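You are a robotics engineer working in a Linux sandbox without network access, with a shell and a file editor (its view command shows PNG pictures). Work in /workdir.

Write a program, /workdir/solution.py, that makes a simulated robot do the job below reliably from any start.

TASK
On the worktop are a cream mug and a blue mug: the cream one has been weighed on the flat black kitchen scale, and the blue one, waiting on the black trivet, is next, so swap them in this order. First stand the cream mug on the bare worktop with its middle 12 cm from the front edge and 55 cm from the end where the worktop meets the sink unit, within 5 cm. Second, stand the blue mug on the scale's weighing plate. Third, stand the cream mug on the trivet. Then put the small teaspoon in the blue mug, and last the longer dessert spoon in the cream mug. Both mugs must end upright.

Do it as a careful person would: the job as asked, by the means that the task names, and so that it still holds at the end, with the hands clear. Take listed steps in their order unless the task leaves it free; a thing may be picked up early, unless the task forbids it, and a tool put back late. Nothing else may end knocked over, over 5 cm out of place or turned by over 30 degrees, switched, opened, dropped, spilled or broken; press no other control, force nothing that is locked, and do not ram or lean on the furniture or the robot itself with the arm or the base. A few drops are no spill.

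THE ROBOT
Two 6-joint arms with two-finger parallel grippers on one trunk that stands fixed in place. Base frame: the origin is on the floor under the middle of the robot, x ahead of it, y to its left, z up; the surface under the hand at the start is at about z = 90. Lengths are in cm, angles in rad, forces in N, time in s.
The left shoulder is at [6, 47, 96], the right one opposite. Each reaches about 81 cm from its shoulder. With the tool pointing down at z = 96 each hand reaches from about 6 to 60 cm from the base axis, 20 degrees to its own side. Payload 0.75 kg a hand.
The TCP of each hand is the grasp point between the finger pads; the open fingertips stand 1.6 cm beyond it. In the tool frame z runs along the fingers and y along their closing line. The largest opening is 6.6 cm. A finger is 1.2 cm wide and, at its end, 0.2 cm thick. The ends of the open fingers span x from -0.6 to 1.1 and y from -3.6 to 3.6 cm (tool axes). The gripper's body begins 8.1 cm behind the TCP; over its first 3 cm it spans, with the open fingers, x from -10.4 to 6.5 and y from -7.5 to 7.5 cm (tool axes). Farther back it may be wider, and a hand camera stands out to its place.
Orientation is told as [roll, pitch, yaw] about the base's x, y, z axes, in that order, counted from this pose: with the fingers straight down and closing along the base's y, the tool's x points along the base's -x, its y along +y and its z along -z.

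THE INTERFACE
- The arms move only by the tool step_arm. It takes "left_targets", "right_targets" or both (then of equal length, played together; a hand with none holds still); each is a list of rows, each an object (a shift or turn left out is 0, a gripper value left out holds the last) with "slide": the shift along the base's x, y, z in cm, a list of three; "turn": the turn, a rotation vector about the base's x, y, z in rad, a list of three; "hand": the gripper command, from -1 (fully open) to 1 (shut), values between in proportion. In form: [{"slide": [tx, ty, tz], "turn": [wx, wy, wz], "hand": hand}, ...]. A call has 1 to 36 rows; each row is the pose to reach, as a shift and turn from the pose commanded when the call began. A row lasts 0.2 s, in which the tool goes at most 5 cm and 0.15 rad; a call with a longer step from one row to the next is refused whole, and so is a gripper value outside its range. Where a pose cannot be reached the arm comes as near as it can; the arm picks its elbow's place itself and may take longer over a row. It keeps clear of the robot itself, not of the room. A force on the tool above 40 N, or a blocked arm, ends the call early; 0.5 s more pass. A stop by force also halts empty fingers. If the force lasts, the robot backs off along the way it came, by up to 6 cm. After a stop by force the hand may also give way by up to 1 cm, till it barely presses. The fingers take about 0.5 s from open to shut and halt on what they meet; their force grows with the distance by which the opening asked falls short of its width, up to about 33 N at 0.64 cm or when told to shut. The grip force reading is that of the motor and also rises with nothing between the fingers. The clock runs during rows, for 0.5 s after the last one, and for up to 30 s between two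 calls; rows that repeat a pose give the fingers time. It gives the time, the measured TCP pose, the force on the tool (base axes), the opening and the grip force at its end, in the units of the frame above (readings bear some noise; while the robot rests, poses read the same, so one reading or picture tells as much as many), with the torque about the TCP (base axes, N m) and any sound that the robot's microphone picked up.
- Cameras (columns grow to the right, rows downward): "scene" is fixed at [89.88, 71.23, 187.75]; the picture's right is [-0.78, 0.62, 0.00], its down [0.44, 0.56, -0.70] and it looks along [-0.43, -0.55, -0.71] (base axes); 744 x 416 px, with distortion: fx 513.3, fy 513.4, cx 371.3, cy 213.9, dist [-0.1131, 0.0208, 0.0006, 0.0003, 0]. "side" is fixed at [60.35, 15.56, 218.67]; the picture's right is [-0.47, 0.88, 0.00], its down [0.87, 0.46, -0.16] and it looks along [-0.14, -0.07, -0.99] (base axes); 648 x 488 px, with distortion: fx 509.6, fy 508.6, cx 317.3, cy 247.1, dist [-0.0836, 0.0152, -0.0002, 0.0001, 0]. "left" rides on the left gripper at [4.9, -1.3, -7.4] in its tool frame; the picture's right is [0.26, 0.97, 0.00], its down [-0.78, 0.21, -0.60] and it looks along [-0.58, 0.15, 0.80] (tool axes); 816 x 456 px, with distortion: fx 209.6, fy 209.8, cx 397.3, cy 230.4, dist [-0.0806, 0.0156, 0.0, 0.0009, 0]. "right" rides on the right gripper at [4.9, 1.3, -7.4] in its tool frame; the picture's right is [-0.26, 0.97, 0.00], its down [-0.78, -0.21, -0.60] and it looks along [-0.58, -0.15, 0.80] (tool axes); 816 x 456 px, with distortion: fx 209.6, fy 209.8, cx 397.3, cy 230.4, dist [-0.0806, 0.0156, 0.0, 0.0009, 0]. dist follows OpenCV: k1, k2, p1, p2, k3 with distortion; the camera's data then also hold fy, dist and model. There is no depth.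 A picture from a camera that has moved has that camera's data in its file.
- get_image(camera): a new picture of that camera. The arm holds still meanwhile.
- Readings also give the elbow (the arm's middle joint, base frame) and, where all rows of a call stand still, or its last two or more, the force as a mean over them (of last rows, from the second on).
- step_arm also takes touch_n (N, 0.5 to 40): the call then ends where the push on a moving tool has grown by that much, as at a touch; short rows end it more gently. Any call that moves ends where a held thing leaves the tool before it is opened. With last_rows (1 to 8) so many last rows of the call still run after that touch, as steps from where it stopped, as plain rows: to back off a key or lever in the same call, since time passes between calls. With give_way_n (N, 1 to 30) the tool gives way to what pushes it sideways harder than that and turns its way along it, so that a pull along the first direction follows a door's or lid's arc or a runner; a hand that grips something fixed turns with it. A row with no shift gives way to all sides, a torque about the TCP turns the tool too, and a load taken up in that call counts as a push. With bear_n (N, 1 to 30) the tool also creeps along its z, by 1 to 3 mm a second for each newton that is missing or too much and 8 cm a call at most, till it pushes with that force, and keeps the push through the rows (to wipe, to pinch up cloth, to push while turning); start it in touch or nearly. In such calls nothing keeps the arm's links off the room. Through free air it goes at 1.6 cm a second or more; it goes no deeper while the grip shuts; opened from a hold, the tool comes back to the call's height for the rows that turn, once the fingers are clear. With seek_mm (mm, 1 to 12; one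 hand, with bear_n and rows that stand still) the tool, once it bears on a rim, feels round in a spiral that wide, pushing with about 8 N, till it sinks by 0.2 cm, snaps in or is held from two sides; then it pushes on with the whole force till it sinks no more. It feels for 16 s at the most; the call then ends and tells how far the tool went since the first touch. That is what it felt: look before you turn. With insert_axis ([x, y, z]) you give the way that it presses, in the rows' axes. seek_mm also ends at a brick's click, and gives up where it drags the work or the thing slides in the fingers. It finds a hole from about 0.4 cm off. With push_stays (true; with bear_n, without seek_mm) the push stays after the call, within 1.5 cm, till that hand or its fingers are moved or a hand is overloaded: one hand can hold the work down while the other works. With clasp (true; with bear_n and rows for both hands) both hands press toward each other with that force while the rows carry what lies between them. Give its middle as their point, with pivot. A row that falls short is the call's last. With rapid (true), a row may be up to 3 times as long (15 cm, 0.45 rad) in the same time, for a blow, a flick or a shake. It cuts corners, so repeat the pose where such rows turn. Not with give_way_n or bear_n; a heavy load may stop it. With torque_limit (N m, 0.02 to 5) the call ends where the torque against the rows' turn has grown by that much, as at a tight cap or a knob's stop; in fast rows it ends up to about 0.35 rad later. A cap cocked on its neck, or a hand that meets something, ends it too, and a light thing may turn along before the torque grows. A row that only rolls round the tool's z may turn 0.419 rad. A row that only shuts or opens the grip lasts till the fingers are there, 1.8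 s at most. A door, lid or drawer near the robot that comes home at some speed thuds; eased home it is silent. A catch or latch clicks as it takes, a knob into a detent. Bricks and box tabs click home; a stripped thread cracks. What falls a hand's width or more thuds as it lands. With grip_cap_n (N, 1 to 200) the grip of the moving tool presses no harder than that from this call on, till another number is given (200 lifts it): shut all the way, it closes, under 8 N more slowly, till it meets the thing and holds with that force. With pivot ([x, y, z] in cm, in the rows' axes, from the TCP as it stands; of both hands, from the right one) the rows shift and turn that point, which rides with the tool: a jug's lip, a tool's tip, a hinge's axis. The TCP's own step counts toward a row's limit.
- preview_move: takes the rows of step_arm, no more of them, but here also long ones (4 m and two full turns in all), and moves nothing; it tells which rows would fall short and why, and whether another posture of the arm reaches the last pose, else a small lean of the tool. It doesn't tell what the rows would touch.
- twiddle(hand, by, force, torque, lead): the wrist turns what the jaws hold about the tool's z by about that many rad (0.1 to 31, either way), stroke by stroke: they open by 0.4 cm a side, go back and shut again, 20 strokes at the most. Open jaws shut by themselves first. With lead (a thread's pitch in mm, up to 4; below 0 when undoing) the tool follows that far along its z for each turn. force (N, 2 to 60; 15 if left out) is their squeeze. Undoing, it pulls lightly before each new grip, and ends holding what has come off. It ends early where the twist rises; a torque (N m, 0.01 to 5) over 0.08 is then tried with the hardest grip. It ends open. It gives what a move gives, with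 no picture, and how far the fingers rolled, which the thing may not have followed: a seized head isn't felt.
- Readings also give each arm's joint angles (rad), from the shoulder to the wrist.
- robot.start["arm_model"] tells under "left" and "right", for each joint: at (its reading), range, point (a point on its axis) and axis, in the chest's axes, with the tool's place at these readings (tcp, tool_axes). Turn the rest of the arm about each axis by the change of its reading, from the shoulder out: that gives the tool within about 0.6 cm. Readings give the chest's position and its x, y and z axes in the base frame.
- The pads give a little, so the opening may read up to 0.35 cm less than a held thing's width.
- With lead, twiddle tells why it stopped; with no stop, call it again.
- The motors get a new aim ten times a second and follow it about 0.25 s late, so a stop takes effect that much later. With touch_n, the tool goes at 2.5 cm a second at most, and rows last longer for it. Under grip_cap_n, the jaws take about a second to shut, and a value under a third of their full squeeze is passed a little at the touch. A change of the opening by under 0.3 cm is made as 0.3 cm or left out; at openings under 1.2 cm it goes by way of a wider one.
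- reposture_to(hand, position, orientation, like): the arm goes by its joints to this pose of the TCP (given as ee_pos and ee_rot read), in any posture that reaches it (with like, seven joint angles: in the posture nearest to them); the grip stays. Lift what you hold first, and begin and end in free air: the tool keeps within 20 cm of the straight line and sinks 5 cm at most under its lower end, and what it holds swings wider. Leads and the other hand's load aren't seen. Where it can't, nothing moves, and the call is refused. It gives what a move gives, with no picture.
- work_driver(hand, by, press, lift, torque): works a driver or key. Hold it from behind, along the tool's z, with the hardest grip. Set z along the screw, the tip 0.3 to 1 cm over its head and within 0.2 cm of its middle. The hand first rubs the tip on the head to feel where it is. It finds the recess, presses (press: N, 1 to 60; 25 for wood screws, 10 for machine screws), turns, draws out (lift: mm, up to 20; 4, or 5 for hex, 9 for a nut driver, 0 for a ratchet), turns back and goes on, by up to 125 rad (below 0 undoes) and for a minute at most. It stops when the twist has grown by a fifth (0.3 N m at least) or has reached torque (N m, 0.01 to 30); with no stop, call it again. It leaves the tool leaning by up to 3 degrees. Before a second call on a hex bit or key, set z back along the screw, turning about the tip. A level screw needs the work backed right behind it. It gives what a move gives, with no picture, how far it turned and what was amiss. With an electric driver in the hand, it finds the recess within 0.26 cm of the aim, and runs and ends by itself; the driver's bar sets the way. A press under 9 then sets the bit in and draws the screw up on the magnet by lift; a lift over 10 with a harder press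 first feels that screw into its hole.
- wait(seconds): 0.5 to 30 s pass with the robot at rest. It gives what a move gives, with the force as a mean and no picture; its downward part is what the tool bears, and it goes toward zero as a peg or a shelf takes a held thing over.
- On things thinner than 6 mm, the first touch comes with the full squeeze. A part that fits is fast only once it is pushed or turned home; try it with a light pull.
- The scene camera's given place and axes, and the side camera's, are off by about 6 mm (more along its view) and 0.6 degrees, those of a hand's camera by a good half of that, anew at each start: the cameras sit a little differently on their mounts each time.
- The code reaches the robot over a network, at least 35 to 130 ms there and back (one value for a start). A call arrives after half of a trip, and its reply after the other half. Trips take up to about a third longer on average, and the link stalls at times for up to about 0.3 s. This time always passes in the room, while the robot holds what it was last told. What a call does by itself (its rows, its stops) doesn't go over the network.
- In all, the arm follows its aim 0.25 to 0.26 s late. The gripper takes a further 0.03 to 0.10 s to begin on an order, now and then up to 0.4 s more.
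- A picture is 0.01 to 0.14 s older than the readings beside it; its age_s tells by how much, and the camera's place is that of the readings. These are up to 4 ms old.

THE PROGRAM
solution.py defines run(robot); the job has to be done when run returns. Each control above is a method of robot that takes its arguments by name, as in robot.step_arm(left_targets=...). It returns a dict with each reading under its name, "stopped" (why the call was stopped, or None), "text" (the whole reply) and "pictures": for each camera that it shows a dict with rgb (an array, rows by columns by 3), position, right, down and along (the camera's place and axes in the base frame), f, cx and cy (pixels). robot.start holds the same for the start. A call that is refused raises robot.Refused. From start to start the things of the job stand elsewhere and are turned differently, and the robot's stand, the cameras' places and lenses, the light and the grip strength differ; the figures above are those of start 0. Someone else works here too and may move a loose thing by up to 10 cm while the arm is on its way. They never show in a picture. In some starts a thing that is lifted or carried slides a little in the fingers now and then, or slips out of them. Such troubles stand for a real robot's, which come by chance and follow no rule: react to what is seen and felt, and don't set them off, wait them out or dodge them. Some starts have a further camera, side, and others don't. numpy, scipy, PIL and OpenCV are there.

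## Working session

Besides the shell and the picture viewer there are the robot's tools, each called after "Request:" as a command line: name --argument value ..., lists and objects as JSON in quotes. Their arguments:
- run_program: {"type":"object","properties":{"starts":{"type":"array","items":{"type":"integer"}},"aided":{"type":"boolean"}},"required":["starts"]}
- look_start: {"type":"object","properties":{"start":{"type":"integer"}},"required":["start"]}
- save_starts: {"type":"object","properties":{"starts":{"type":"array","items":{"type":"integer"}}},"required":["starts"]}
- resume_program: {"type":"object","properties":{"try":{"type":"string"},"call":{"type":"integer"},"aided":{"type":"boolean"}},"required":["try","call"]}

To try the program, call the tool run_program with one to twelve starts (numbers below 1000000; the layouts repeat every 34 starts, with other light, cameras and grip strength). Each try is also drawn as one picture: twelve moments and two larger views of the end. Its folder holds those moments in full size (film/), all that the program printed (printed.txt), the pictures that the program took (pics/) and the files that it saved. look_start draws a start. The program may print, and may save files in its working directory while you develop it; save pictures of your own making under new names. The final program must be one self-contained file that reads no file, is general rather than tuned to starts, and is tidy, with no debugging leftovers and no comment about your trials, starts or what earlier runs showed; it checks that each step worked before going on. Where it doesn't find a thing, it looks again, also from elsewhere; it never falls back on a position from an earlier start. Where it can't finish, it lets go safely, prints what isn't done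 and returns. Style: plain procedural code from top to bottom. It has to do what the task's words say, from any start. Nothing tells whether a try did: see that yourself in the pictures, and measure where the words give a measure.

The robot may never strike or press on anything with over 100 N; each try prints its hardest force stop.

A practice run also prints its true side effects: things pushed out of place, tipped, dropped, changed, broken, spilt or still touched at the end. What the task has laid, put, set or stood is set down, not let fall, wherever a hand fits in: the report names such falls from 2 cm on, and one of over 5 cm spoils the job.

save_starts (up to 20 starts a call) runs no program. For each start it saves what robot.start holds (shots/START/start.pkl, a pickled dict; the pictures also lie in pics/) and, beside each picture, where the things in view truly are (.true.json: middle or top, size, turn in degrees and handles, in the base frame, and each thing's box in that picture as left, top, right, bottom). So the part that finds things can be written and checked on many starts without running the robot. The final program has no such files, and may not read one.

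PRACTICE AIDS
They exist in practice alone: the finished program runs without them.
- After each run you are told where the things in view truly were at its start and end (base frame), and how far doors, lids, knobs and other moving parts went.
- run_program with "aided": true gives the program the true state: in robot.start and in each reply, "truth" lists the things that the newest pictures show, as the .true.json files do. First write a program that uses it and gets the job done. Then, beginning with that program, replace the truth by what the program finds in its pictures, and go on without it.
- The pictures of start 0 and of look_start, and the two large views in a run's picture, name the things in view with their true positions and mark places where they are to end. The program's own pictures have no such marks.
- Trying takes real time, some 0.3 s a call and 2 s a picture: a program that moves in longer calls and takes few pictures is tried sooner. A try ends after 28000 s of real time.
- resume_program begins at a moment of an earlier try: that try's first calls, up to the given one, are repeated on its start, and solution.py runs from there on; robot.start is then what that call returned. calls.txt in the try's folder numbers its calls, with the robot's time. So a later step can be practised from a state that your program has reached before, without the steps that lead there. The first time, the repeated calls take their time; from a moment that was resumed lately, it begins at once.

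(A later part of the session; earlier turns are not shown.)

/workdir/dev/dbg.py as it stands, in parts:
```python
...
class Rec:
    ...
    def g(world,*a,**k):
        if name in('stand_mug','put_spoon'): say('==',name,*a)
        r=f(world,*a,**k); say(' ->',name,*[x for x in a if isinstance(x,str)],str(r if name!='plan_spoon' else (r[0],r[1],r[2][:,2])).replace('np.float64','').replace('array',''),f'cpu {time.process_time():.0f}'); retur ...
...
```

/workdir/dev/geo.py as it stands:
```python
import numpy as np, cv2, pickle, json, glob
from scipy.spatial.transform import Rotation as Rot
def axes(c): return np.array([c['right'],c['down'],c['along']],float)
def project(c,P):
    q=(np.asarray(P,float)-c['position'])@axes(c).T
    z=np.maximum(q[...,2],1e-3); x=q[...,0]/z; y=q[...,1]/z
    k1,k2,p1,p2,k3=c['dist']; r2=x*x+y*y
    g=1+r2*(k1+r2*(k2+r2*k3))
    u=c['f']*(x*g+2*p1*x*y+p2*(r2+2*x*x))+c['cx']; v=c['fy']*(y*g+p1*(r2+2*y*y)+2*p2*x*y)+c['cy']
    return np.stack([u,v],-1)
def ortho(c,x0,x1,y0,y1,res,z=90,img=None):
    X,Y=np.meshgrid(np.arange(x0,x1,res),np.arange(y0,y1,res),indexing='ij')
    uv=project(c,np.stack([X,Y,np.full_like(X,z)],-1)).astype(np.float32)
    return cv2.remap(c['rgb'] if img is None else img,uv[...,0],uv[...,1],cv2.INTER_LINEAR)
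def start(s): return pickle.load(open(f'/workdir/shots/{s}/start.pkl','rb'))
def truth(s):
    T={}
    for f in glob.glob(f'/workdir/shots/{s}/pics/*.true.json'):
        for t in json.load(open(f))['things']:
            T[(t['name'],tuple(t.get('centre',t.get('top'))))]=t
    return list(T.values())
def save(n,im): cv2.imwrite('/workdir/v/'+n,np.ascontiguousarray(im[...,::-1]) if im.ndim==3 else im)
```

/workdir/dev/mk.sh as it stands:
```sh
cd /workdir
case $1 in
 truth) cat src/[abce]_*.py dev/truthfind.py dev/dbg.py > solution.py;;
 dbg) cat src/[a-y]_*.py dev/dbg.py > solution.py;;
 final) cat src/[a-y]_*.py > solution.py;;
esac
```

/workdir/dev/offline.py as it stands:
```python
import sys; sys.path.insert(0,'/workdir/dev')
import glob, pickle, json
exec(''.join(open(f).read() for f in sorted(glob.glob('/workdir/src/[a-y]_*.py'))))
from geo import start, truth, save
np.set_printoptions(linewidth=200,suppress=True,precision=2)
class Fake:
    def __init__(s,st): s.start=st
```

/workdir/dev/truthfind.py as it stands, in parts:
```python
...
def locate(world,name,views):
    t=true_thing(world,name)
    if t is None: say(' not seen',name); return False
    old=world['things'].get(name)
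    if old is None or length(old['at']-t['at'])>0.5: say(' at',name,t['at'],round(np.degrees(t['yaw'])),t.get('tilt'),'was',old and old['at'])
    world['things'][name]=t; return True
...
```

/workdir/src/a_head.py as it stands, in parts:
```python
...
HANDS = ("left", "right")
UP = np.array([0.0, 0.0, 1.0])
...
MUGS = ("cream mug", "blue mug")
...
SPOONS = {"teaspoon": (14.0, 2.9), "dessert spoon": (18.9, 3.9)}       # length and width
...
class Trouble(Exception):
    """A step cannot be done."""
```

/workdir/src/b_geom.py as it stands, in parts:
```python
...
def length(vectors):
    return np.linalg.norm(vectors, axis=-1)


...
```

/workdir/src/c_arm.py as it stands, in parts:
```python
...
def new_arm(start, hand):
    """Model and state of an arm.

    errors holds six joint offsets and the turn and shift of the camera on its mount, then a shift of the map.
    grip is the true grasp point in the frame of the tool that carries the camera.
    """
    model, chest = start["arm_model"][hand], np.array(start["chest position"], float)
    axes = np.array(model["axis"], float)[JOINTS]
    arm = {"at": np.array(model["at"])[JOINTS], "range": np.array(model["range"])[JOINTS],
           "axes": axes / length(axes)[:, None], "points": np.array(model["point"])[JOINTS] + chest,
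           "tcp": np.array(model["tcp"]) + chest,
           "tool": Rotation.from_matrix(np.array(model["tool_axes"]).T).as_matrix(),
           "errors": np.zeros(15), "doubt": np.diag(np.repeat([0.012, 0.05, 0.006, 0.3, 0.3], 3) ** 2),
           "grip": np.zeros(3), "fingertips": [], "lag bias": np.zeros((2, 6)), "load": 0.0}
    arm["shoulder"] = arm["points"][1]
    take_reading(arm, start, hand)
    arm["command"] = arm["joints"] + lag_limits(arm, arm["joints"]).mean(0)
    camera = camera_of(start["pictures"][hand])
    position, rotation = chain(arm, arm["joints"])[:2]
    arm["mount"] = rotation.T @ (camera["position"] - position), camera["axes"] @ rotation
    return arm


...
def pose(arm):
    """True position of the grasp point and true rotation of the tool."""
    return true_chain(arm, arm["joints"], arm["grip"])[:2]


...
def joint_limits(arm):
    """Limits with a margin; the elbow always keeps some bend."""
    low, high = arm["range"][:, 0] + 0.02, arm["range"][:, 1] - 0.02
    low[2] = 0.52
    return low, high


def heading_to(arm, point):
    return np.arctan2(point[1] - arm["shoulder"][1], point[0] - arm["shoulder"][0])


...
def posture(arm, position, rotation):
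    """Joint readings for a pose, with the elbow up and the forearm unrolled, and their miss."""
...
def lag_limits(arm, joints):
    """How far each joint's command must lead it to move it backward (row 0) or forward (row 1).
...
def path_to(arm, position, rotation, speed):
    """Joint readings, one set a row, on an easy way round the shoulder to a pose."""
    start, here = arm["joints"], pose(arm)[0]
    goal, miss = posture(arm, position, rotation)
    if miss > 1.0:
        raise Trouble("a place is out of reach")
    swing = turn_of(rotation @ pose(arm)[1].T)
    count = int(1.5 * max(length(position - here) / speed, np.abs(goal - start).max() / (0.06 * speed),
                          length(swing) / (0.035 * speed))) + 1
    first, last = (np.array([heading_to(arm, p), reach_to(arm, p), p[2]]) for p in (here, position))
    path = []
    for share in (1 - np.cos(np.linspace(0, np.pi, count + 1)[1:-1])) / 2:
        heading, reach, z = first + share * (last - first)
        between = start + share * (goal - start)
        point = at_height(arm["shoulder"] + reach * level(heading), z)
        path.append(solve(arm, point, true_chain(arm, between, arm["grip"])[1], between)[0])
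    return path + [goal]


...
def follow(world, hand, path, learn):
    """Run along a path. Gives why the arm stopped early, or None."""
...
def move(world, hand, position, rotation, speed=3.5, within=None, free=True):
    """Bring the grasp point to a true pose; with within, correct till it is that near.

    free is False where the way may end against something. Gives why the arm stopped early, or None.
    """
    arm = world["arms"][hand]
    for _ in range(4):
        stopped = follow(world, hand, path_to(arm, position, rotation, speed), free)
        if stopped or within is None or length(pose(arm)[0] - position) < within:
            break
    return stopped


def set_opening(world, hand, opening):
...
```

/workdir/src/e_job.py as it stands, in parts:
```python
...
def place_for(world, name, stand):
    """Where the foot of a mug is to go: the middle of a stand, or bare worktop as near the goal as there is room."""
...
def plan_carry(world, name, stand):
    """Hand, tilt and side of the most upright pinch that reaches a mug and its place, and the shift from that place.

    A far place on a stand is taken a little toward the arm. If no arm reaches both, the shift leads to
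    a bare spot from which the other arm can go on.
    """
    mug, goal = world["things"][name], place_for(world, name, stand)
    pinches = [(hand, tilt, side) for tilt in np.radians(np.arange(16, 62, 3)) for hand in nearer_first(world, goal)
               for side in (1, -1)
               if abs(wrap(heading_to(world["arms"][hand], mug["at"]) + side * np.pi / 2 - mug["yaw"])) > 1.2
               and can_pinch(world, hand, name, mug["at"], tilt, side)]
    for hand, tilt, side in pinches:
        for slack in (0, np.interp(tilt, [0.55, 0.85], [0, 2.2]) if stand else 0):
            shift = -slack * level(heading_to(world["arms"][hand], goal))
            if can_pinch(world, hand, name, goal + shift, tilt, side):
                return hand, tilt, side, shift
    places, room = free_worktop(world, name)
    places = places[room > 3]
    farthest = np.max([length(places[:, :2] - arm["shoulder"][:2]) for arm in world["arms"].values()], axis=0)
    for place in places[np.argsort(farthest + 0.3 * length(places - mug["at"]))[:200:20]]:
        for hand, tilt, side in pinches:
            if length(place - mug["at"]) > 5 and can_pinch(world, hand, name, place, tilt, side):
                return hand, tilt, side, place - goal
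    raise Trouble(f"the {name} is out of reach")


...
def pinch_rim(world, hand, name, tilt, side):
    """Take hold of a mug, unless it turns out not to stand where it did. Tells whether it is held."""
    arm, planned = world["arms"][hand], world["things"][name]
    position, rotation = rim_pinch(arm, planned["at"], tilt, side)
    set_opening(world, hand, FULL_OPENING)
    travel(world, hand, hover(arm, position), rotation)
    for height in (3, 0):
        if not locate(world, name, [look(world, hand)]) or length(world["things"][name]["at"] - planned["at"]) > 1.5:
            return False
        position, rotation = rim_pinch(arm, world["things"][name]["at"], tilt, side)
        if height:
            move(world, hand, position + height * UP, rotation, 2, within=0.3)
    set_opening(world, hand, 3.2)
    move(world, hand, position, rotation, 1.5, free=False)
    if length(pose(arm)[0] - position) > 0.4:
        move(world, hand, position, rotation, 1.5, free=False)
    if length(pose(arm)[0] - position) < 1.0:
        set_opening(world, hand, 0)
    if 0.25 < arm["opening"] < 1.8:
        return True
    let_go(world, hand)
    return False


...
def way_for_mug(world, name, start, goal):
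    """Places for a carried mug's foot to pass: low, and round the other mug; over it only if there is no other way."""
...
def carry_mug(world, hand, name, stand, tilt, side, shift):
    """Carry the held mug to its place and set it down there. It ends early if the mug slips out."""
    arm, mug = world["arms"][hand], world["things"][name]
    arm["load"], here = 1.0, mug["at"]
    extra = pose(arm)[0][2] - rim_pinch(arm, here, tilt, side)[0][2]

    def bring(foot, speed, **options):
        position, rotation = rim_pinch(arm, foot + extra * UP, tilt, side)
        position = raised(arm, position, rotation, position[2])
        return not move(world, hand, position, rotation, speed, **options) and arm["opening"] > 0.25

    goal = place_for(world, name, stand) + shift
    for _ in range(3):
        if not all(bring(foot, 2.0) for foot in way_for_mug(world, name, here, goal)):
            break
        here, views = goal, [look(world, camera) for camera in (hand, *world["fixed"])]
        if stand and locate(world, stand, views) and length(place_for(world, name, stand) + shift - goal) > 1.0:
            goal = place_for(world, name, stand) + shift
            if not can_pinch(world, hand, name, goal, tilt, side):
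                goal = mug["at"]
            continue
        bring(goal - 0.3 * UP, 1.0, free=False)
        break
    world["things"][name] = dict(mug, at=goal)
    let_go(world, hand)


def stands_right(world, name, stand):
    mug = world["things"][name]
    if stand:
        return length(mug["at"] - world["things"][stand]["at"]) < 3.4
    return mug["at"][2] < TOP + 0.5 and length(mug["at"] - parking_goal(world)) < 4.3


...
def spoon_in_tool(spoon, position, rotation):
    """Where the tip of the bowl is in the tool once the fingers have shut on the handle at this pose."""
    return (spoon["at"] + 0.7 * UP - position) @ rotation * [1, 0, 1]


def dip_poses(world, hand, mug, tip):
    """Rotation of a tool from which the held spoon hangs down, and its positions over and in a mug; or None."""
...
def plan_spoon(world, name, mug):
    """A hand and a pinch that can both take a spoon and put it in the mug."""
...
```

```bash
cd /workdir && python - <<'E'
s=open('src/c_arm.py').read()
def rep(old,new):
    global s
    assert old in s, old
    s=s.replace(old,new)
rep('''    """Limits with a margin; the elbow always keeps some bend."""''','''    """Limits with a margin. The elbow keeps a bend, as friction reads as a large force on a stretched arm."""''')
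rep('low[2] = 0.52','low[2] = 0.8')
rep('''    goal, miss = posture(arm, position, rotation)
    if miss > 1.0:
        raise Trouble("a place is out of reach")
''','''    goal = posture(arm, position, rotation)[0]
''')
rep('''            arm["command"] = arm["joints"] + lag_limits(arm, arm["joints"]).mean(0)
            return stopped''','''            arm["command"] = arm["joints"]
            return stopped''')
rep('''    for _ in range(4):
        stopped = follow(world, hand, path_to(arm, position, rotation, speed), free)
        if stopped or within is None or length(pose(arm)[0] - position) < within:
            break
    return stopped''','''    for _ in range(4):
        stopped = follow(world, hand, path_to(arm, position, rotation, speed), free)
        if stopped and "force" in stopped and arm["joints"][2] < 1.1 and speed > 0.6:
            speed /= 2
        elif stopped or within is None or length(pose(arm)[0] - position) < within:
            break
    return stopped''')
rep('''    free is False where the way may end against something. Gives why the arm stopped early, or None.''','''    free is False where the way may end against something. A far-reaching arm that friction has stopped
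    goes on more slowly. Gives why the arm stopped early, or None.''')
open('src/c_arm.py','w').write(s)
s=open('src/e_job.py').read()
rep('np.arange(16, 62, 3)','np.arange(16, 56, 3)')
rep('np.interp(tilt, [0.55, 0.85], [0, 2.2])','np.interp(tilt, [0.55, 0.85], [0, 3.4])')
rep('''    if length(pose(arm)[0] - position) > 0.4:
        move(world, hand, position, rotation, 1.5, free=False)
    if length(pose(arm)[0] - position) < 1.0:
''','''    if pose(arm)[0][2] < position[2] + 1.2:
        if length(pose(arm)[0] - position) > 0.35:
            move(world, hand, position, rotation, 1.5)
''')
rep('goal - 0.3 * UP','goal - 0.6 * UP')
rep('''        return length(mug["at"] - world["things"][stand]["at"]) < 3.4''','''        return np.abs(mug["at"] - world["things"][stand]["at"]) @ [0, 0, 1] < 0.5 and np.abs(mug["at"] - world["things"][stand]["at"]).max() < 3.3''')
open('src/e_job.py','w').write(s)
E
cat > dev/plans.py <<'E'
import time
exec(open('/workdir/dev/offline.py').read())
exec(open('/workdir/dev/truthfind.py').read())
LAST={}; say=lambda *a:None
def tr(name): return [t for t in LAST['truth'] if t['name']==name]
for s in range(34):
    st=start(s); LAST['truth']=truth(s); t0=time.time()
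    world={'arms':{h:new_arm(st,h) for h in HANDS},'things':{}}
    w=tr('clear worktop end')[0]['top']; world['edge'],world['end']=w[0]-33,w[1]+36
    for n in [*MUGS,'scale','trivet',*SPOONS]: locate(world,n,[])
    out=f'{s:2d}'
    try:
      for n,sd in(('cream mug',None),('blue mug','scale'),('cream mug','trivet')):
       out+=' |'
       for k in range(4):
        if stands_right(world,n,sd): break
        h,tilt,side,shift=plan_carry(world,n,sd); g=place_for(world,n,sd)+shift; m=world['things'][n]; arm=world['arms'][h]
        way=way_for_mug(world,n,m['at'],g)
        out+=f' {h[0]}{np.degrees(tilt):.0f}{side:+d} sh{length(shift):.1f} w{len(way)}'
        if length(shift)>4: out+=str(g[:2])
        world['things'][n]={'at':g,'yaw':m['yaw']+heading_to(arm,g)-heading_to(arm,m['at'])}
      for n,mug in zip(SPOONS,MUGS[::-1]):
        h,p,R=plan_spoon(world,n,mug); d=dip_poses(world,h,mug,spoon_in_tool(world['things'][n],p,R))
        out+=f' | {h[0]} z{length(R[:2,2]):.1f} tilt{np.degrees(np.arccos(-d[0][2,2])):.0f}'
    except Trouble as e: out+=' TROUBLE '+str(e)
    print(out,f'{time.time()-t0:.1f}s')
E
python dev/plans.py
```

```text
 0 | l16+1 sh0.0 w2 | l52+1 sh0.0 w2 | r25+1 sh0.0 w2 | l z0.0 tilt81 | r z0.0 tilt81 1.1s
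 1 | l22+1 sh0.0 w2 | r46+1 sh2.9 w2 | r16+1 sh0.0 w3 | l z0.0 tilt81 | r z0.0 tilt81 0.9s
 2 | r46+1 sh0.0 w2 | r43+1 sh2.3 w2 | r16+1 sh0.0 w2 | l z0.0 tilt81 | r z0.0 tilt81 1.1s
 3 | l40+1 sh0.0 w2 | r46+1 sh2.9 w2 | r22+1 sh0.0 w2 | l z0.0 tilt81 | r z0.0 tilt81 1.2s
 4 | l22+1 sh0.0 w2 | r49+1 sh3.4 w2 | r22+1 sh0.0 w2 | l z0.0 tilt81 | r z0.0 tilt81 1.1s
 5 | l25+1 sh0.0 w2 | r46+1 sh20.8 w3[34.25 15.25] l25+1 sh0.0 w2 | r34+1 sh0.5 w2 | l z0.0 tilt81 | r z0.0 tilt81 1.9s
 6 | r19+1 sh0.0 w2 | r19+1 sh0.0 w2 | r16+1 sh0.0 w2 | l z0.0 tilt81 | r z0.0 tilt81 0.9s
 7 | r34+1 sh0.0 w2 | r34+1 sh0.0 w2 | r16+1 sh0.0 w2 | l z0.0 tilt90 | r z0.0 tilt81 1.1s
 8 | r49+1 sh0.0 w2 | r43+1 sh2.3 w2 | r22+1 sh0.0 w2 | l z0.0 tilt90 | r z0.0 tilt81 1.2s
 9 | l22+1 sh0.0 w2 | r49+1 sh3.4 w2 | r22+1 sh0.0 w2 | l z0.0 tilt81 | r z0.0 tilt81 1.1s
10 | l22+1 sh0.0 w2 | r46+1 sh2.9 w2 | r19+1 sh0.0 w3 | l z0.0 tilt81 | r z0.0 tilt81 1.0s
11 | l19+1 sh0.0 w2 | r49+1 sh3.4 w2 | r22+1 sh0.0 w3 | l z0.0 tilt81 | r z0.0 tilt81 1.1s
12 | r46+1 sh0.0 w2 | r40+1 sh1.7 w2 | r22+1 sh0.0 w2 | l z0.0 tilt90 | r z0.0 tilt81 1.1s
13 | r19+1 sh0.0 w2 | r19+1 sh0.0 w2 | r16+1 sh0.0 w2 | l z0.0 tilt81 | r z0.0 tilt81 0.9s
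14 | l25+1 sh0.0 w2 | r43+1 sh2.3 w2 | r16+1 sh0.0 w3 | l z0.0 tilt81 | r z0.0 tilt81 0.9s
15 | l28+1 sh0.0 w2 | r34+1 sh27.1 w2[34.25 -6.75] l28+1 sh0.0 w2 | r34+1 sh0.0 w2 | l z0.0 tilt81 | r z0.0 tilt81 1.7s
16 | l19+1 sh0.0 w2 | r49+1 sh3.4 w2 | r22+1 sh0.0 w3 | l z0.0 tilt81 | r z0.0 tilt81 1.0s
17 | l19+1 sh0.0 w2 | r49+1 sh3.4 w2 | r22+1 sh0.0 w3 | l z0.0 tilt81 | r z0.0 tilt81 0.7s
18 | l16+1 sh0.0 w2 | r49+1 sh3.4 w2 | r22+1 sh0.0 w3 | l z0.0 tilt81 | r z0.0 tilt81 0.7s
19 | l22+1 sh0.0 w2 | r46+1 sh2.9 w2 | r19+1 sh0.0 w2 | l z0.0 tilt81 | r z0.0 tilt81 0.7s
20 | l28+1 sh0.0 w2 | r34+1 sh26.7 w2[34.25 -6.75] l28+1 sh0.0 w2 | r34+1 sh0.0 w2 | l z0.0 tilt81 | r z0.0 tilt81 1.1s
21 | l34+1 sh0.0 w2 | r40+1 sh1.7 w2 | r16+1 sh0.0 w2 | l z0.0 tilt81 | r z0.0 tilt81 0.6s
22 | r43+1 sh0.0 w2 | r40+1 sh1.7 w2 | r16+1 sh0.0 w2 | l z0.0 tilt81 | r z0.0 tilt81 0.7s
23 | l22+1 sh0.0 w2 | r49+1 sh3.4 w2 | r22+1 sh0.0 w2 | l z0.0 tilt81 | r z0.0 tilt81 0.7s
24 | l31+1 sh0.0 w2 | r55+1 sh3.4 w2 | r28+1 sh0.0 w2 | l z0.0 tilt81 | r z0.0 tilt81 0.8s
25 | l22+1 sh0.0 w2 | r46+1 sh2.9 w2 | r19+1 sh0.0 w2 | l z0.0 tilt81 | r z0.0 tilt81 0.7s
26 | l16+1 sh0.0 w2 | l52+1 sh0.0 w2 | r22+1 sh0.0 w2 | l z0.0 tilt81 | r z0.0 tilt81 0.7s
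27 | l25+1 sh0.0 w2 | r43+1 sh2.3 w2 | r16+1 sh0.0 w3 | l z0.0 tilt81 | r z0.0 tilt81 0.6s
28 | l34+1 sh0.0 w2 | r37+1 sh0.0 w2 | r16+1 sh0.0 w2 | l z0.0 tilt81 | r z0.0 tilt81 0.4s
29 | l25+1 sh0.0 w2 | r43+1 sh2.3 w2 | r16+1 sh0.0 w3 | l z0.0 tilt81 | r z0.0 tilt81 0.5s
30 | r40+1 sh0.0 w2 | r37+1 sh1.1 w2 | r16+1 sh0.0 w2 | l z0.0 tilt81 | r z0.0 tilt81 0.6s
31 | r31+1 sh0.0 w2 | r31+1 sh0.0 w2 | r16+1 sh0.0 w2 | l z0.0 tilt81 | r z0.0 tilt81 0.4s
32 | l28+1 sh0.0 w2 | r34+1 sh27.0 w2[34.25 -6.75] l28+1 sh0.0 w2 | r34+1 sh0.0 w2 | l z0.0 tilt81 | r z0.0 tilt81 0.8s
33 | r25+1 sh0.0 w2 | r25+1 sh0.0 w2 | r16+1 sh0.0 w2 | l z0.0 tilt81 | r z0.0 tilt81 0.9s
```

```bash
cd /workdir && sh dev/mk.sh truth
```

```text
(no output)
```

Request:
run_program --starts '[1,2,5,8,12,15]' --aided true

```text
start 1: the program ran to its end; ended at 215 s after 150 calls; force stops 0; side effects: none; picture: runs/009_start1/film.png
truly, at the start (base frame, cm): mug middle [49.8, 5.3, 96.5], turned -90.0 degrees; clear worktop end top [55.0, 24.0, 90.0], turned -90.0 degrees; mug middle [50.0, -12.7, 96.5], turned -90.0 degrees; kitchen scale pan top [49.8, 7.1, 91.8], turned -90.0 degrees; trivet top [50.0, -10.9, 91.8], turned -90.0 degrees; teaspoon middle [27.0, 21.6, 90.7], turned 73.0 degrees; spoon middle [28.1, -17.9, 90.9], turned -111.0 degrees; new carbon filter middle [63.0, -55.0, 90.3], its own corners [[45.1, -29.0, 90.4], [45.2, -81.2, 90.4], [80.9, -81.2, 90.4], [81.0, -28.9, 90.4]], 100% lying open; top drawer unit drawer middle [45.7, -57.7, 77.8], slid to 0.0 (shut 0.0, open 47.5); new grease filter middle [63.0, -55.0, 90.1], its own corners [[45.1, -29.0, 90.1], [45.2, -81.2, 90.1], [80.9, -81.2, 90.1], [80.9, -28.9, 90.1]], 100% lying open
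truly, at the end (base frame, cm): mug middle [48.7, -11.8, 96.5], turned -134.0 degrees; clear worktop end top [55.0, 24.0, 90.0], turned -90.0 degrees; mug middle [49.1, 3.9, 96.5], turned -77.0 degrees; kitchen scale pan top [49.8, 7.1, 91.8], turned -90.0 degrees; trivet top [50.0, -10.9, 91.8], turned -90.0 degrees; teaspoon middle [50.0, 3.7, 99.0], turned 138.0 degrees; spoon middle [51.9, -8.8, 100.0], turned -141.0 degrees; new carbon filter middle [63.0, -55.0, 90.3], its own corners [[45.1, -29.0, 90.4], [45.2, -81.2, 90.4], [80.9, -81.2, 90.4], [81.0, -28.9, 90.4]], 100% lying open; new grease filter middle [63.0, -55.0, 90.1], its own corners [[45.1, -29.0, 90.1], [45.2, -81.2, 90.1], [80.9, -81.2, 90.1], [80.9, -28.9, 90.1]], 100% lying open; top drawer unit drawer middle [45.7, -57.7, 77.8], slid to 0.0 (shut 0.0, open 47.5)
truly, parts that move: top drawer unit drawer slides from 0 (shut) to 475 (open) mm: 0 at the start, 0 to 0 on the way, 0 at the end; kitchen scale tare button slides from 0 (shut) to 2 (open) mm: -0 at the start, -0 to -0 on the way, -0 at the end

start 2: the program ran to its end; ended at 213 s after 148 calls; force stops 0; side effects: none; picture: runs/009_start2/film.png
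truly, at the start (base frame, cm): mug middle [54.8, -1.6, 96.5], turned -90.0 degrees; clear worktop end top [60.0, 4.0, 90.0], turned -90.0 degrees; mug middle [55.0, -19.6, 96.5], turned -90.0 degrees; kitchen scale pan top [54.8, 0.2, 91.8], turned -90.0 degrees; trivet top [55.0, -17.8, 91.8], turned -90.0 degrees; teaspoon middle [31.9, 21.0, 90.7], turned 132.0 degrees; spoon middle [34.3, -38.4, 90.9], turned 27.0 degrees; kitchen scale tare button middle [44.4, -5.3, 91.9], slid to -0.0 (shut 0.0, open 0.2); trivet middle [55.0, -17.8, 90.9], turned -90.0 degrees; kitchen scale middle [53.0, 0.2, 90.9], turned -90.0 degrees
truly, at the end (base frame, cm): mug middle [55.3, -19.5, 96.5], turned -92.0 degrees; clear worktop end top [60.0, 4.0, 90.0], turned -90.0 degrees; mug middle [53.6, -3.2, 96.5], turned -81.0 degrees; kitchen scale pan top [54.8, 0.2, 91.8], turned -90.0 degrees; trivet top [55.0, -17.8, 91.8], turned -90.0 degrees; teaspoon middle [55.2, -3.2, 99.1], turned 134.0 degrees; spoon middle [57.7, -16.4, 100.1], turned -145.0 degrees
truly, parts that move: kitchen scale tare button slides from 0 (shut) to 2 (open) mm: -0 at the start, -0 to -0 on the way, -0 at the end; left pan cupboard door turns from 0 (shut) to 94 (open) degrees: 0 at the start, 0 to 0 on the way, 0 at the end; top drawer unit drawer slides from 0 (shut) to 475 (open) mm: 0 at the start, 0 to 0 on the way, 0 at the end

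start 5: the program ran to its end; ended at 299 s after 193 calls; force stops 0; side effects: none; picture: runs/009_start5/film.png
truly, at the start (base frame, cm): mug middle [54.8, 10.6, 96.5], turned -90.0 degrees; clear worktop end top [60.0, 19.0, 90.0], turned -90.0 degrees; mug middle [55.0, -7.4, 96.5], turned -90.0 degrees; kitchen scale pan top [54.8, 12.4, 91.8], turned -90.0 degrees; trivet top [55.0, -5.6, 91.8], turned -90.0 degrees; teaspoon middle [41.3, 32.4, 90.7], turned -4.0 degrees; spoon middle [36.4, -23.4, 90.9], turned 0.0 degrees
truly, at the end (base frame, cm): mug middle [55.1, -7.0, 96.5], turned -113.0 degrees; clear worktop end top [60.0, 19.0, 90.0], turned -90.0 degrees; mug middle [58.5, 11.0, 96.5], turned -41.0 degrees; kitchen scale pan top [54.8, 12.4, 91.8], turned -90.0 degrees; trivet top [55.0, -5.6, 91.8], turned -90.0 degrees; teaspoon middle [59.5, 10.7, 99.2], turned 143.0 degrees; spoon middle [57.9, -3.8, 100.1], turned -151.0 degrees
truly, parts that move: kitchen scale tare button slides from 0 (shut) to 2 (open) mm: -0 at the start, -0 to -0 on the way, -0 at the end

start 8: the program ran to its end; ended at 199 s after 148 calls; force stops 0; side effects: none; picture: runs/009_start8/film.png
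truly, at the start (base frame, cm): mug middle [59.8, -6.5, 96.5], turned -90.0 degrees; clear worktop end top [65.0, 9.0, 90.0], turned -90.0 degrees; mug middle [60.0, -24.5, 96.5], turned -90.0 degrees; kitchen scale pan top [59.8, -4.7, 91.8], turned -90.0 degrees; trivet top [60.0, -22.7, 91.8], turned -90.0 degrees; teaspoon middle [40.9, 17.9, 90.7], turned -156.0 degrees; spoon middle [41.7, -39.1, 90.9], turned -180.0 degrees; kitchen scale tare button middle [49.4, -10.2, 91.9], slid to -0.0 (shut 0.0, open 0.2); trivet middle [60.0, -22.7, 90.9], turned -90.0 degrees
truly, at the end (base frame, cm): mug middle [60.2, -24.7, 96.5], turned -102.0 degrees; clear worktop end top [65.0, 9.0, 90.0], turned -90.0 degrees; mug middle [58.7, -7.7, 96.5], turned -78.0 degrees; kitchen scale pan top [59.8, -4.7, 91.8], turned -90.0 degrees; trivet top [60.0, -22.7, 91.8], turned -90.0 degrees; teaspoon middle [59.7, -7.9, 99.0], turned 131.0 degrees; spoon middle [63.1, -22.0, 100.1], turned -157.0 degrees
truly, parts that move: kitchen scale tare button slides from 0 (shut) to 2 (open) mm: -0 at the start, -0 to -0 on the way, -0 at the end; top drawer unit drawer slides from 0 (shut) to 475 (open) mm: 0 at the start, 0 to 0 on the way, 0 at the end

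start 12: the program ran to its end; ended at 229 s after 153 calls; force stops 0; side effects: none; picture: runs/009_start12/film.png
truly, at the start (base frame, cm): mug middle [59.8, -7.9, 96.5], turned -90.0 degrees; clear worktop end top [65.0, 9.0, 90.0], turned -90.0 degrees; mug middle [60.0, -25.9, 96.5], turned -90.0 degrees; kitchen scale pan top [59.8, -6.1, 91.8], turned -90.0 degrees; trivet top [60.0, -24.1, 91.8], turned -90.0 degrees; teaspoon middle [37.6, 14.5, 90.7], turned -79.0 degrees; spoon middle [38.7, -28.4, 90.9], turned 90.0 degrees; kitchen scale tare button middle [49.4, -11.6, 91.9], slid to -0.0 (shut 0.0, open 0.2); trivet middle [60.0, -24.1, 90.9], turned -90.0 degrees; kitchen scale middle [58.0, -6.1, 90.9], turned -90.0 degrees
truly, at the end (base frame, cm): mug middle [59.7, -25.6, 96.5], turned -118.0 degrees; clear worktop end top [65.0, 9.0, 90.0], turned -90.0 degrees; mug middle [58.8, -8.7, 96.5], turned -74.0 degrees; kitchen scale pan top [59.8, -6.1, 91.8], turned -90.0 degrees; trivet top [60.0, -24.1, 91.8], turned -90.0 degrees; teaspoon middle [56.6, -5.0, 99.1], turned -49.0 degrees; spoon middle [63.0, -23.1, 100.1], turned -159.0 degrees; trivet middle [60.0, -24.1, 90.9], turned -90.0 degrees
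truly, parts that move: kitchen scale tare button slides from 0 (shut) to 2 (open) mm: -0 at the start, -0 to -0 on the way, -0 at the end; left pan cupboard door turns from 0 (shut) to 94 (open) degrees: 0 at the start, 0 to 0 on the way, 0 at the end

start 15: the program ran to its end; ended at 257 s after 175 calls; force stops 0; side effects: none; picture: runs/009_start15/film.png
truly, at the start (base frame, cm): mug middle [54.8, 9.0, 96.5], turned -90.0 degrees; clear worktop end top [60.0, 29.0, 90.0], turned -90.0 degrees; mug middle [55.0, -9.0, 96.5], turned -90.0 degrees; kitchen scale pan top [54.8, 10.8, 91.8], turned -90.0 degrees; trivet top [55.0, -7.2, 91.8], turned -90.0 degrees; teaspoon middle [40.6, 26.1, 90.7], turned 143.0 degrees; spoon middle [35.0, -30.2, 90.9], turned 149.0 degrees; kitchen scale tare button middle [44.4, 5.3, 91.9], slid to -0.0 (shut 0.0, open 0.2); kitchen scale middle [53.0, 10.8, 90.9], turned -90.0 degrees; top drawer unit drawer middle [50.7, -52.7, 77.8], slid to 0.0 (shut 0.0, open 47.5)
truly, at the end (base frame, cm): mug middle [54.7, -8.6, 96.5], turned -113.0 degrees; clear worktop end top [60.0, 29.0, 90.0], turned -90.0 degrees; mug middle [56.6, 9.6, 96.5], turned -45.0 degrees; kitchen scale pan top [54.8, 10.8, 91.8], turned -90.0 degrees; trivet top [55.0, -7.2, 91.8], turned -90.0 degrees; teaspoon middle [57.4, 9.7, 99.0], turned 142.0 degrees; spoon middle [57.5, -5.2, 100.1], turned -141.0 degrees; top drawer unit drawer middle [50.7, -52.7, 77.8], slid to 0.0 (shut 0.0, open 47.5)
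truly, parts that move: kitchen scale tare button slides from 0 (shut) to 2 (open) mm: -0 at the start, -0 to -0 on the way, -0 at the end; top drawer unit drawer slides from 0 (shut) to 475 (open) mm: 0 at the start, 0 to 0 on the way, 0 at the end; second drawer unit drawer slides from 0 (shut) to 475 (open) mm: 0 at the start, 0 to 0 on the way, 0 at the end
```

```bash
cd /workdir; for s in 1 2 5 8 12 15; do echo "#### $s"; grep -E "^ at|STOP|SOUND|shut|plan_|pinch_|^==|not seen|spoon_is|False" runs/009_start$s/log.txt | grep -v "was None" | cut -c1-170; done
```

```text
#### 1
== stand_mug cream mug None
 -> plan_carry cream mug ('left', (0.3839724354387525), 1, ([ 0., -0.,  0.])) cpu 7
  shut 0.5 33.2
 -> pinch_rim left cream mug True cpu 9
== stand_mug blue mug scale
 -> plan_carry blue mug scale ('right', (0.7504915783575618), 1, ([-1.43, -1.77, -0.  ])) cpu 10
  shut 0.58 32.8
 -> pinch_rim right blue mug True cpu 11
== stand_mug cream mug trivet
 -> plan_carry cream mug trivet ('right', (0.2792526803190927), 1, ([0., 0., 0.])) cpu 11
  shut 0.48 32.5
 -> pinch_rim right cream mug True cpu 12
== put_spoon teaspoon blue mug
 -> plan_spoon teaspoon blue mug ('left', ([25.6 , 17.01, 91.6 ]), ([ 0., -0., -1.])) cpu 13
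  shut 0.83 33.1
 -> pinch_handle teaspoon blue mug left cpu 14
 -> spoon_is_in left teaspoon blue mug True cpu 15
== put_spoon dessert spoon cream mug
 -> plan_spoon dessert spoon cream mug ('right', ([ 28.94, -15.71,  91.6 ]), ([ 0.,  0., -1.])) cpu 16
  shut 0.8 33.1
 -> pinch_handle dessert spoon cream mug right cpu 17
 -> spoon_is_in right dessert spoon cream mug True cpu 19
#### 2
== stand_mug cream mug None
 -> plan_carry cream mug ('right', (0.8028514559173916), 1, ([0., 0., 0.])) cpu 8
  shut 0.72 33.0
 -> pinch_rim right cream mug True cpu 9
 at cream mug [ 39.95 -14.38  90.  ] -79 0 was [ 38.75 -15.25  90.  ]
== stand_mug blue mug scale
 -> plan_carry blue mug scale ('right', (0.7504915783575618), 1, ([-1.63, -1.58, -0.  ])) cpu 10
  shut 0.72 33.0
 -> pinch_rim right blue mug True cpu 11
== stand_mug cream mug trivet
 -> plan_carry cream mug trivet ('right', (0.33161255787892263), 1, ([0., 0., 0.])) cpu 12
  shut 0.55 33.3
 -> pinch_rim right cream mug True cpu 13
== put_spoon teaspoon blue mug
 -> plan_spoon teaspoon blue mug ('left', ([35.11, 17.43, 91.6 ]), ([ 0.,  0., -1.])) cpu 14
  shut 0.81 32.8
 -> pinch_handle teaspoon blue mug left cpu 15
 -> spoon_is_in left teaspoon blue mug True cpu 16
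== put_spoon dessert spoon cream mug
 -> plan_spoon dessert spoon cream mug ('right', ([ 32.21, -39.47,  91.6 ]), ([ 0., -0., -1.])) cpu 17
  shut 0.81 32.6
 -> pinch_handle dessert spoon cream mug right cpu 17
 -> spoon_is_in right dessert spoon cream mug True cpu 20
#### 5
== stand_mug cream mug None
 -> plan_carry cream mug ('left', (0.4886921905584123), 1, ([ 0., -0.,  0.])) cpu 8
  shut 0.51 33.2
 -> pinch_rim left cream mug True cpu 9
== stand_mug blue mug scale
 -> plan_carry blue mug scale ('right', (0.8028514559173916), 1, ([-20.55,   2.85,  -1.8 ])) cpu 11
  shut 0.78 32.9
 -> pinch_rim right blue mug True cpu 11
   STOP 40 stopped in row 4 (right hand): the held thing left the tool; the commanded pose is now the measured one
 at blue mug [54.44 -2.66 91.8 ] -85 0 was [34.25 15.25 90.  ]
 -> plan_carry blue mug scale ('left', (0.9075712110370514), 1, ([ 0., -0.,  0.])) cpu 12
  shut 0.84 33.1
 -> pinch_rim left blue mug True cpu 13
 at blue mug [57.1  12.21 91.8 ] -41 0 was [54.8 12.4 91.8]
== stand_mug cream mug trivet
 -> plan_carry cream mug trivet ('right', (0.6457718232379019), 1, ([0., 0., 0.])) cpu 14
  shut 0.68 32.8
 -> pinch_rim right cream mug True cpu 15
 at cream mug [55.82 -5.3  91.8 ] -113 0 was [55.  -5.6 91.8]
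== put_spoon teaspoon blue mug
 -> plan_spoon teaspoon blue mug ('left', ([36.51, 32.73, 91.6 ]), ([-0.,  0., -1.])) cpu 17
  shut 0.81 32.9
 -> pinch_handle teaspoon blue mug left cpu 17
 -> spoon_is_in left teaspoon blue mug True cpu 19
== put_spoon dessert spoon cream mug
 -> plan_spoon dessert spoon cream mug ('right', ([ 34.05, -23.4 ,  91.6 ]), ([ 0., -0., -1.])) cpu 20
  shut 0.84 33.0
 -> pinch_handle dessert spoon cream mug right cpu 21
 -> spoon_is_in right dessert spoon cream mug True cpu 23
#### 8
== stand_mug cream mug None
 -> plan_carry cream mug ('right', (0.8552113334772214), 1, ([0., 0., 0.])) cpu 5
  shut 0.81 24.5
 -> pinch_rim right cream mug True cpu 5
 at cream mug [42.22 -9.09 90.  ] -78 0 was [ 41.25 -10.25  90.  ]
== stand_mug blue mug scale
 -> plan_carry blue mug scale ('right', (0.7504915783575618), 1, ([-1.79, -1.4 , -0.  ])) cpu 6
  shut 0.7 24.8
 -> pinch_rim right blue mug True cpu 7
== stand_mug cream mug trivet
 -> plan_carry cream mug trivet ('right', (0.3839724354387525), 1, ([0., 0., 0.])) cpu 8
  shut 0.46 25.1
 -> pinch_rim right cream mug True cpu 9
  view r #67 False dp [0. 0. 0.] dr [0. 0. 0.] grip [ 0.53  0.06 -0.04]
 at cream mug [ 60.58 -22.89  91.8 ] -102 0 was [ 60.  -22.7  91.8]
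== put_spoon teaspoon blue mug
 -> plan_spoon teaspoon blue mug ('left', ([45.29, 19.85, 91.6 ]), ([ 0.,  0., -1.])) cpu 10
  shut 0.77 25.1
 -> pinch_handle teaspoon blue mug left cpu 11
 -> spoon_is_in left teaspoon blue mug True cpu 13
== put_spoon dessert spoon cream mug
 -> plan_spoon dessert spoon cream mug ('right', ([ 44.05, -39.1 ,  91.6 ]), ([ 0.,  0., -1.])) cpu 14
  shut 0.84 24.9
 -> pinch_handle dessert spoon cream mug right cpu 14
 -> spoon_is_in right dessert spoon cream mug True cpu 16
#### 12
== stand_mug cream mug None
 -> plan_carry cream mug ('right', (0.8028514559173916), 1, ([0., 0., 0.])) cpu 5
  shut 0.78 33.3
 -> pinch_rim right cream mug True cpu 5
 at cream mug [42.   -9.75 90.  ] -87 0 was [ 41.25 -10.25  90.  ]
== stand_mug blue mug scale
 -> plan_carry blue mug scale ('right', (0.7504915783575618), 1, ([-1.81, -1.38, -0.  ])) cpu 6
  shut 0.67 33.7
 -> pinch_rim right blue mug True cpu 7
 at blue mug [58.29 -6.92 91.8 ] -74 0 was [57.99 -7.48 91.8 ]
== stand_mug cream mug trivet
 -> plan_carry cream mug trivet ('right', (0.3839724354387525), 1, ([0., 0., 0.])) cpu 8
 at cream mug [39.5  -5.15 90.  ] -90 0 was [42.   -9.75 90.  ]
 -> pinch_rim right cream mug False cpu 8
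 -> plan_carry cream mug trivet ('right', (0.3839724354387525), 1, ([0., 0., 0.])) cpu 9
  shut 0.61 32.9
 -> pinch_rim right cream mug True cpu 9
  view r #74 False dp [0. 0. 0.] dr [0. 0. 0.] grip [ 0.5  -0.25  0.25]
 at cream mug [ 60.57 -23.97  91.8 ] -118 0 was [ 60.  -24.1  91.8]
== put_spoon teaspoon blue mug
 -> plan_spoon teaspoon blue mug ('left', ([36.68, 19.21, 91.6 ]), ([-0.,  0., -1.])) cpu 12
  shut 0.8 32.7
 -> pinch_handle teaspoon blue mug left cpu 12
 -> spoon_is_in left teaspoon blue mug True cpu 14
== put_spoon dessert spoon cream mug
 -> plan_spoon dessert spoon cream mug ('right', ([ 38.7 , -30.75,  91.6 ]), ([ 0.,  0., -1.])) cpu 15
  shut 0.82 33.0
 -> pinch_handle dessert spoon cream mug right cpu 15
 -> spoon_is_in right dessert spoon cream mug True cpu 17
#### 15
== stand_mug cream mug None
 -> plan_carry cream mug ('left', (0.4886921905584123), 1, ([ 0., -0.,  0.])) cpu 6
  shut 0.61 32.2
 -> pinch_rim left cream mug True cpu 8
 at cream mug [37.02  9.52 90.  ] -100 0 was [36.25  9.75 90.  ]
== stand_mug blue mug scale
 -> plan_carry blue mug scale ('right', (0.5934119456780721), 1, ([-20.55, -18.05,  -1.8 ])) cpu 9
  shut 0.65 31.8
 -> pinch_rim right blue mug True cpu 10
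 at blue mug [34.51 -6.28 90.  ] -68 0 was [34.25 -7.25 90.  ]
 -> plan_carry blue mug scale ('left', (0.4886921905584123), 1, ([ 0., -0.,  0.])) cpu 11
  shut 0.61 32.3
 -> pinch_rim left blue mug True cpu 12
 at blue mug [55.29 10.91 91.8 ] -45 0 was [54.8 10.8 91.8]
== stand_mug cream mug trivet
 -> plan_carry cream mug trivet ('right', (0.6457718232379019), 1, ([0., 0., 0.])) cpu 13
  shut 0.61 31.8
 -> pinch_rim right cream mug True cpu 14
 at cream mug [55.42 -6.9  91.8 ] -113 0 was [55.  -7.2 91.8]
== put_spoon teaspoon blue mug
 -> plan_spoon teaspoon blue mug ('left', ([44.43, 23.21, 91.6 ]), ([ 0.,  0., -1.])) cpu 16
  shut 0.8 31.9
 -> pinch_handle teaspoon blue mug left cpu 16
 -> spoon_is_in left teaspoon blue mug True cpu 18
== put_spoon dessert spoon cream mug
 -> plan_spoon dessert spoon cream mug ('right', ([ 37.01, -31.41,  91.6 ]), ([ 0.,  0., -1.])) cpu 19
  shut 0.8 31.4
 -> pinch_handle dessert spoon cream mug right cpu 20
 -> spoon_is_in right dessert spoon cream mug True cpu 22
```

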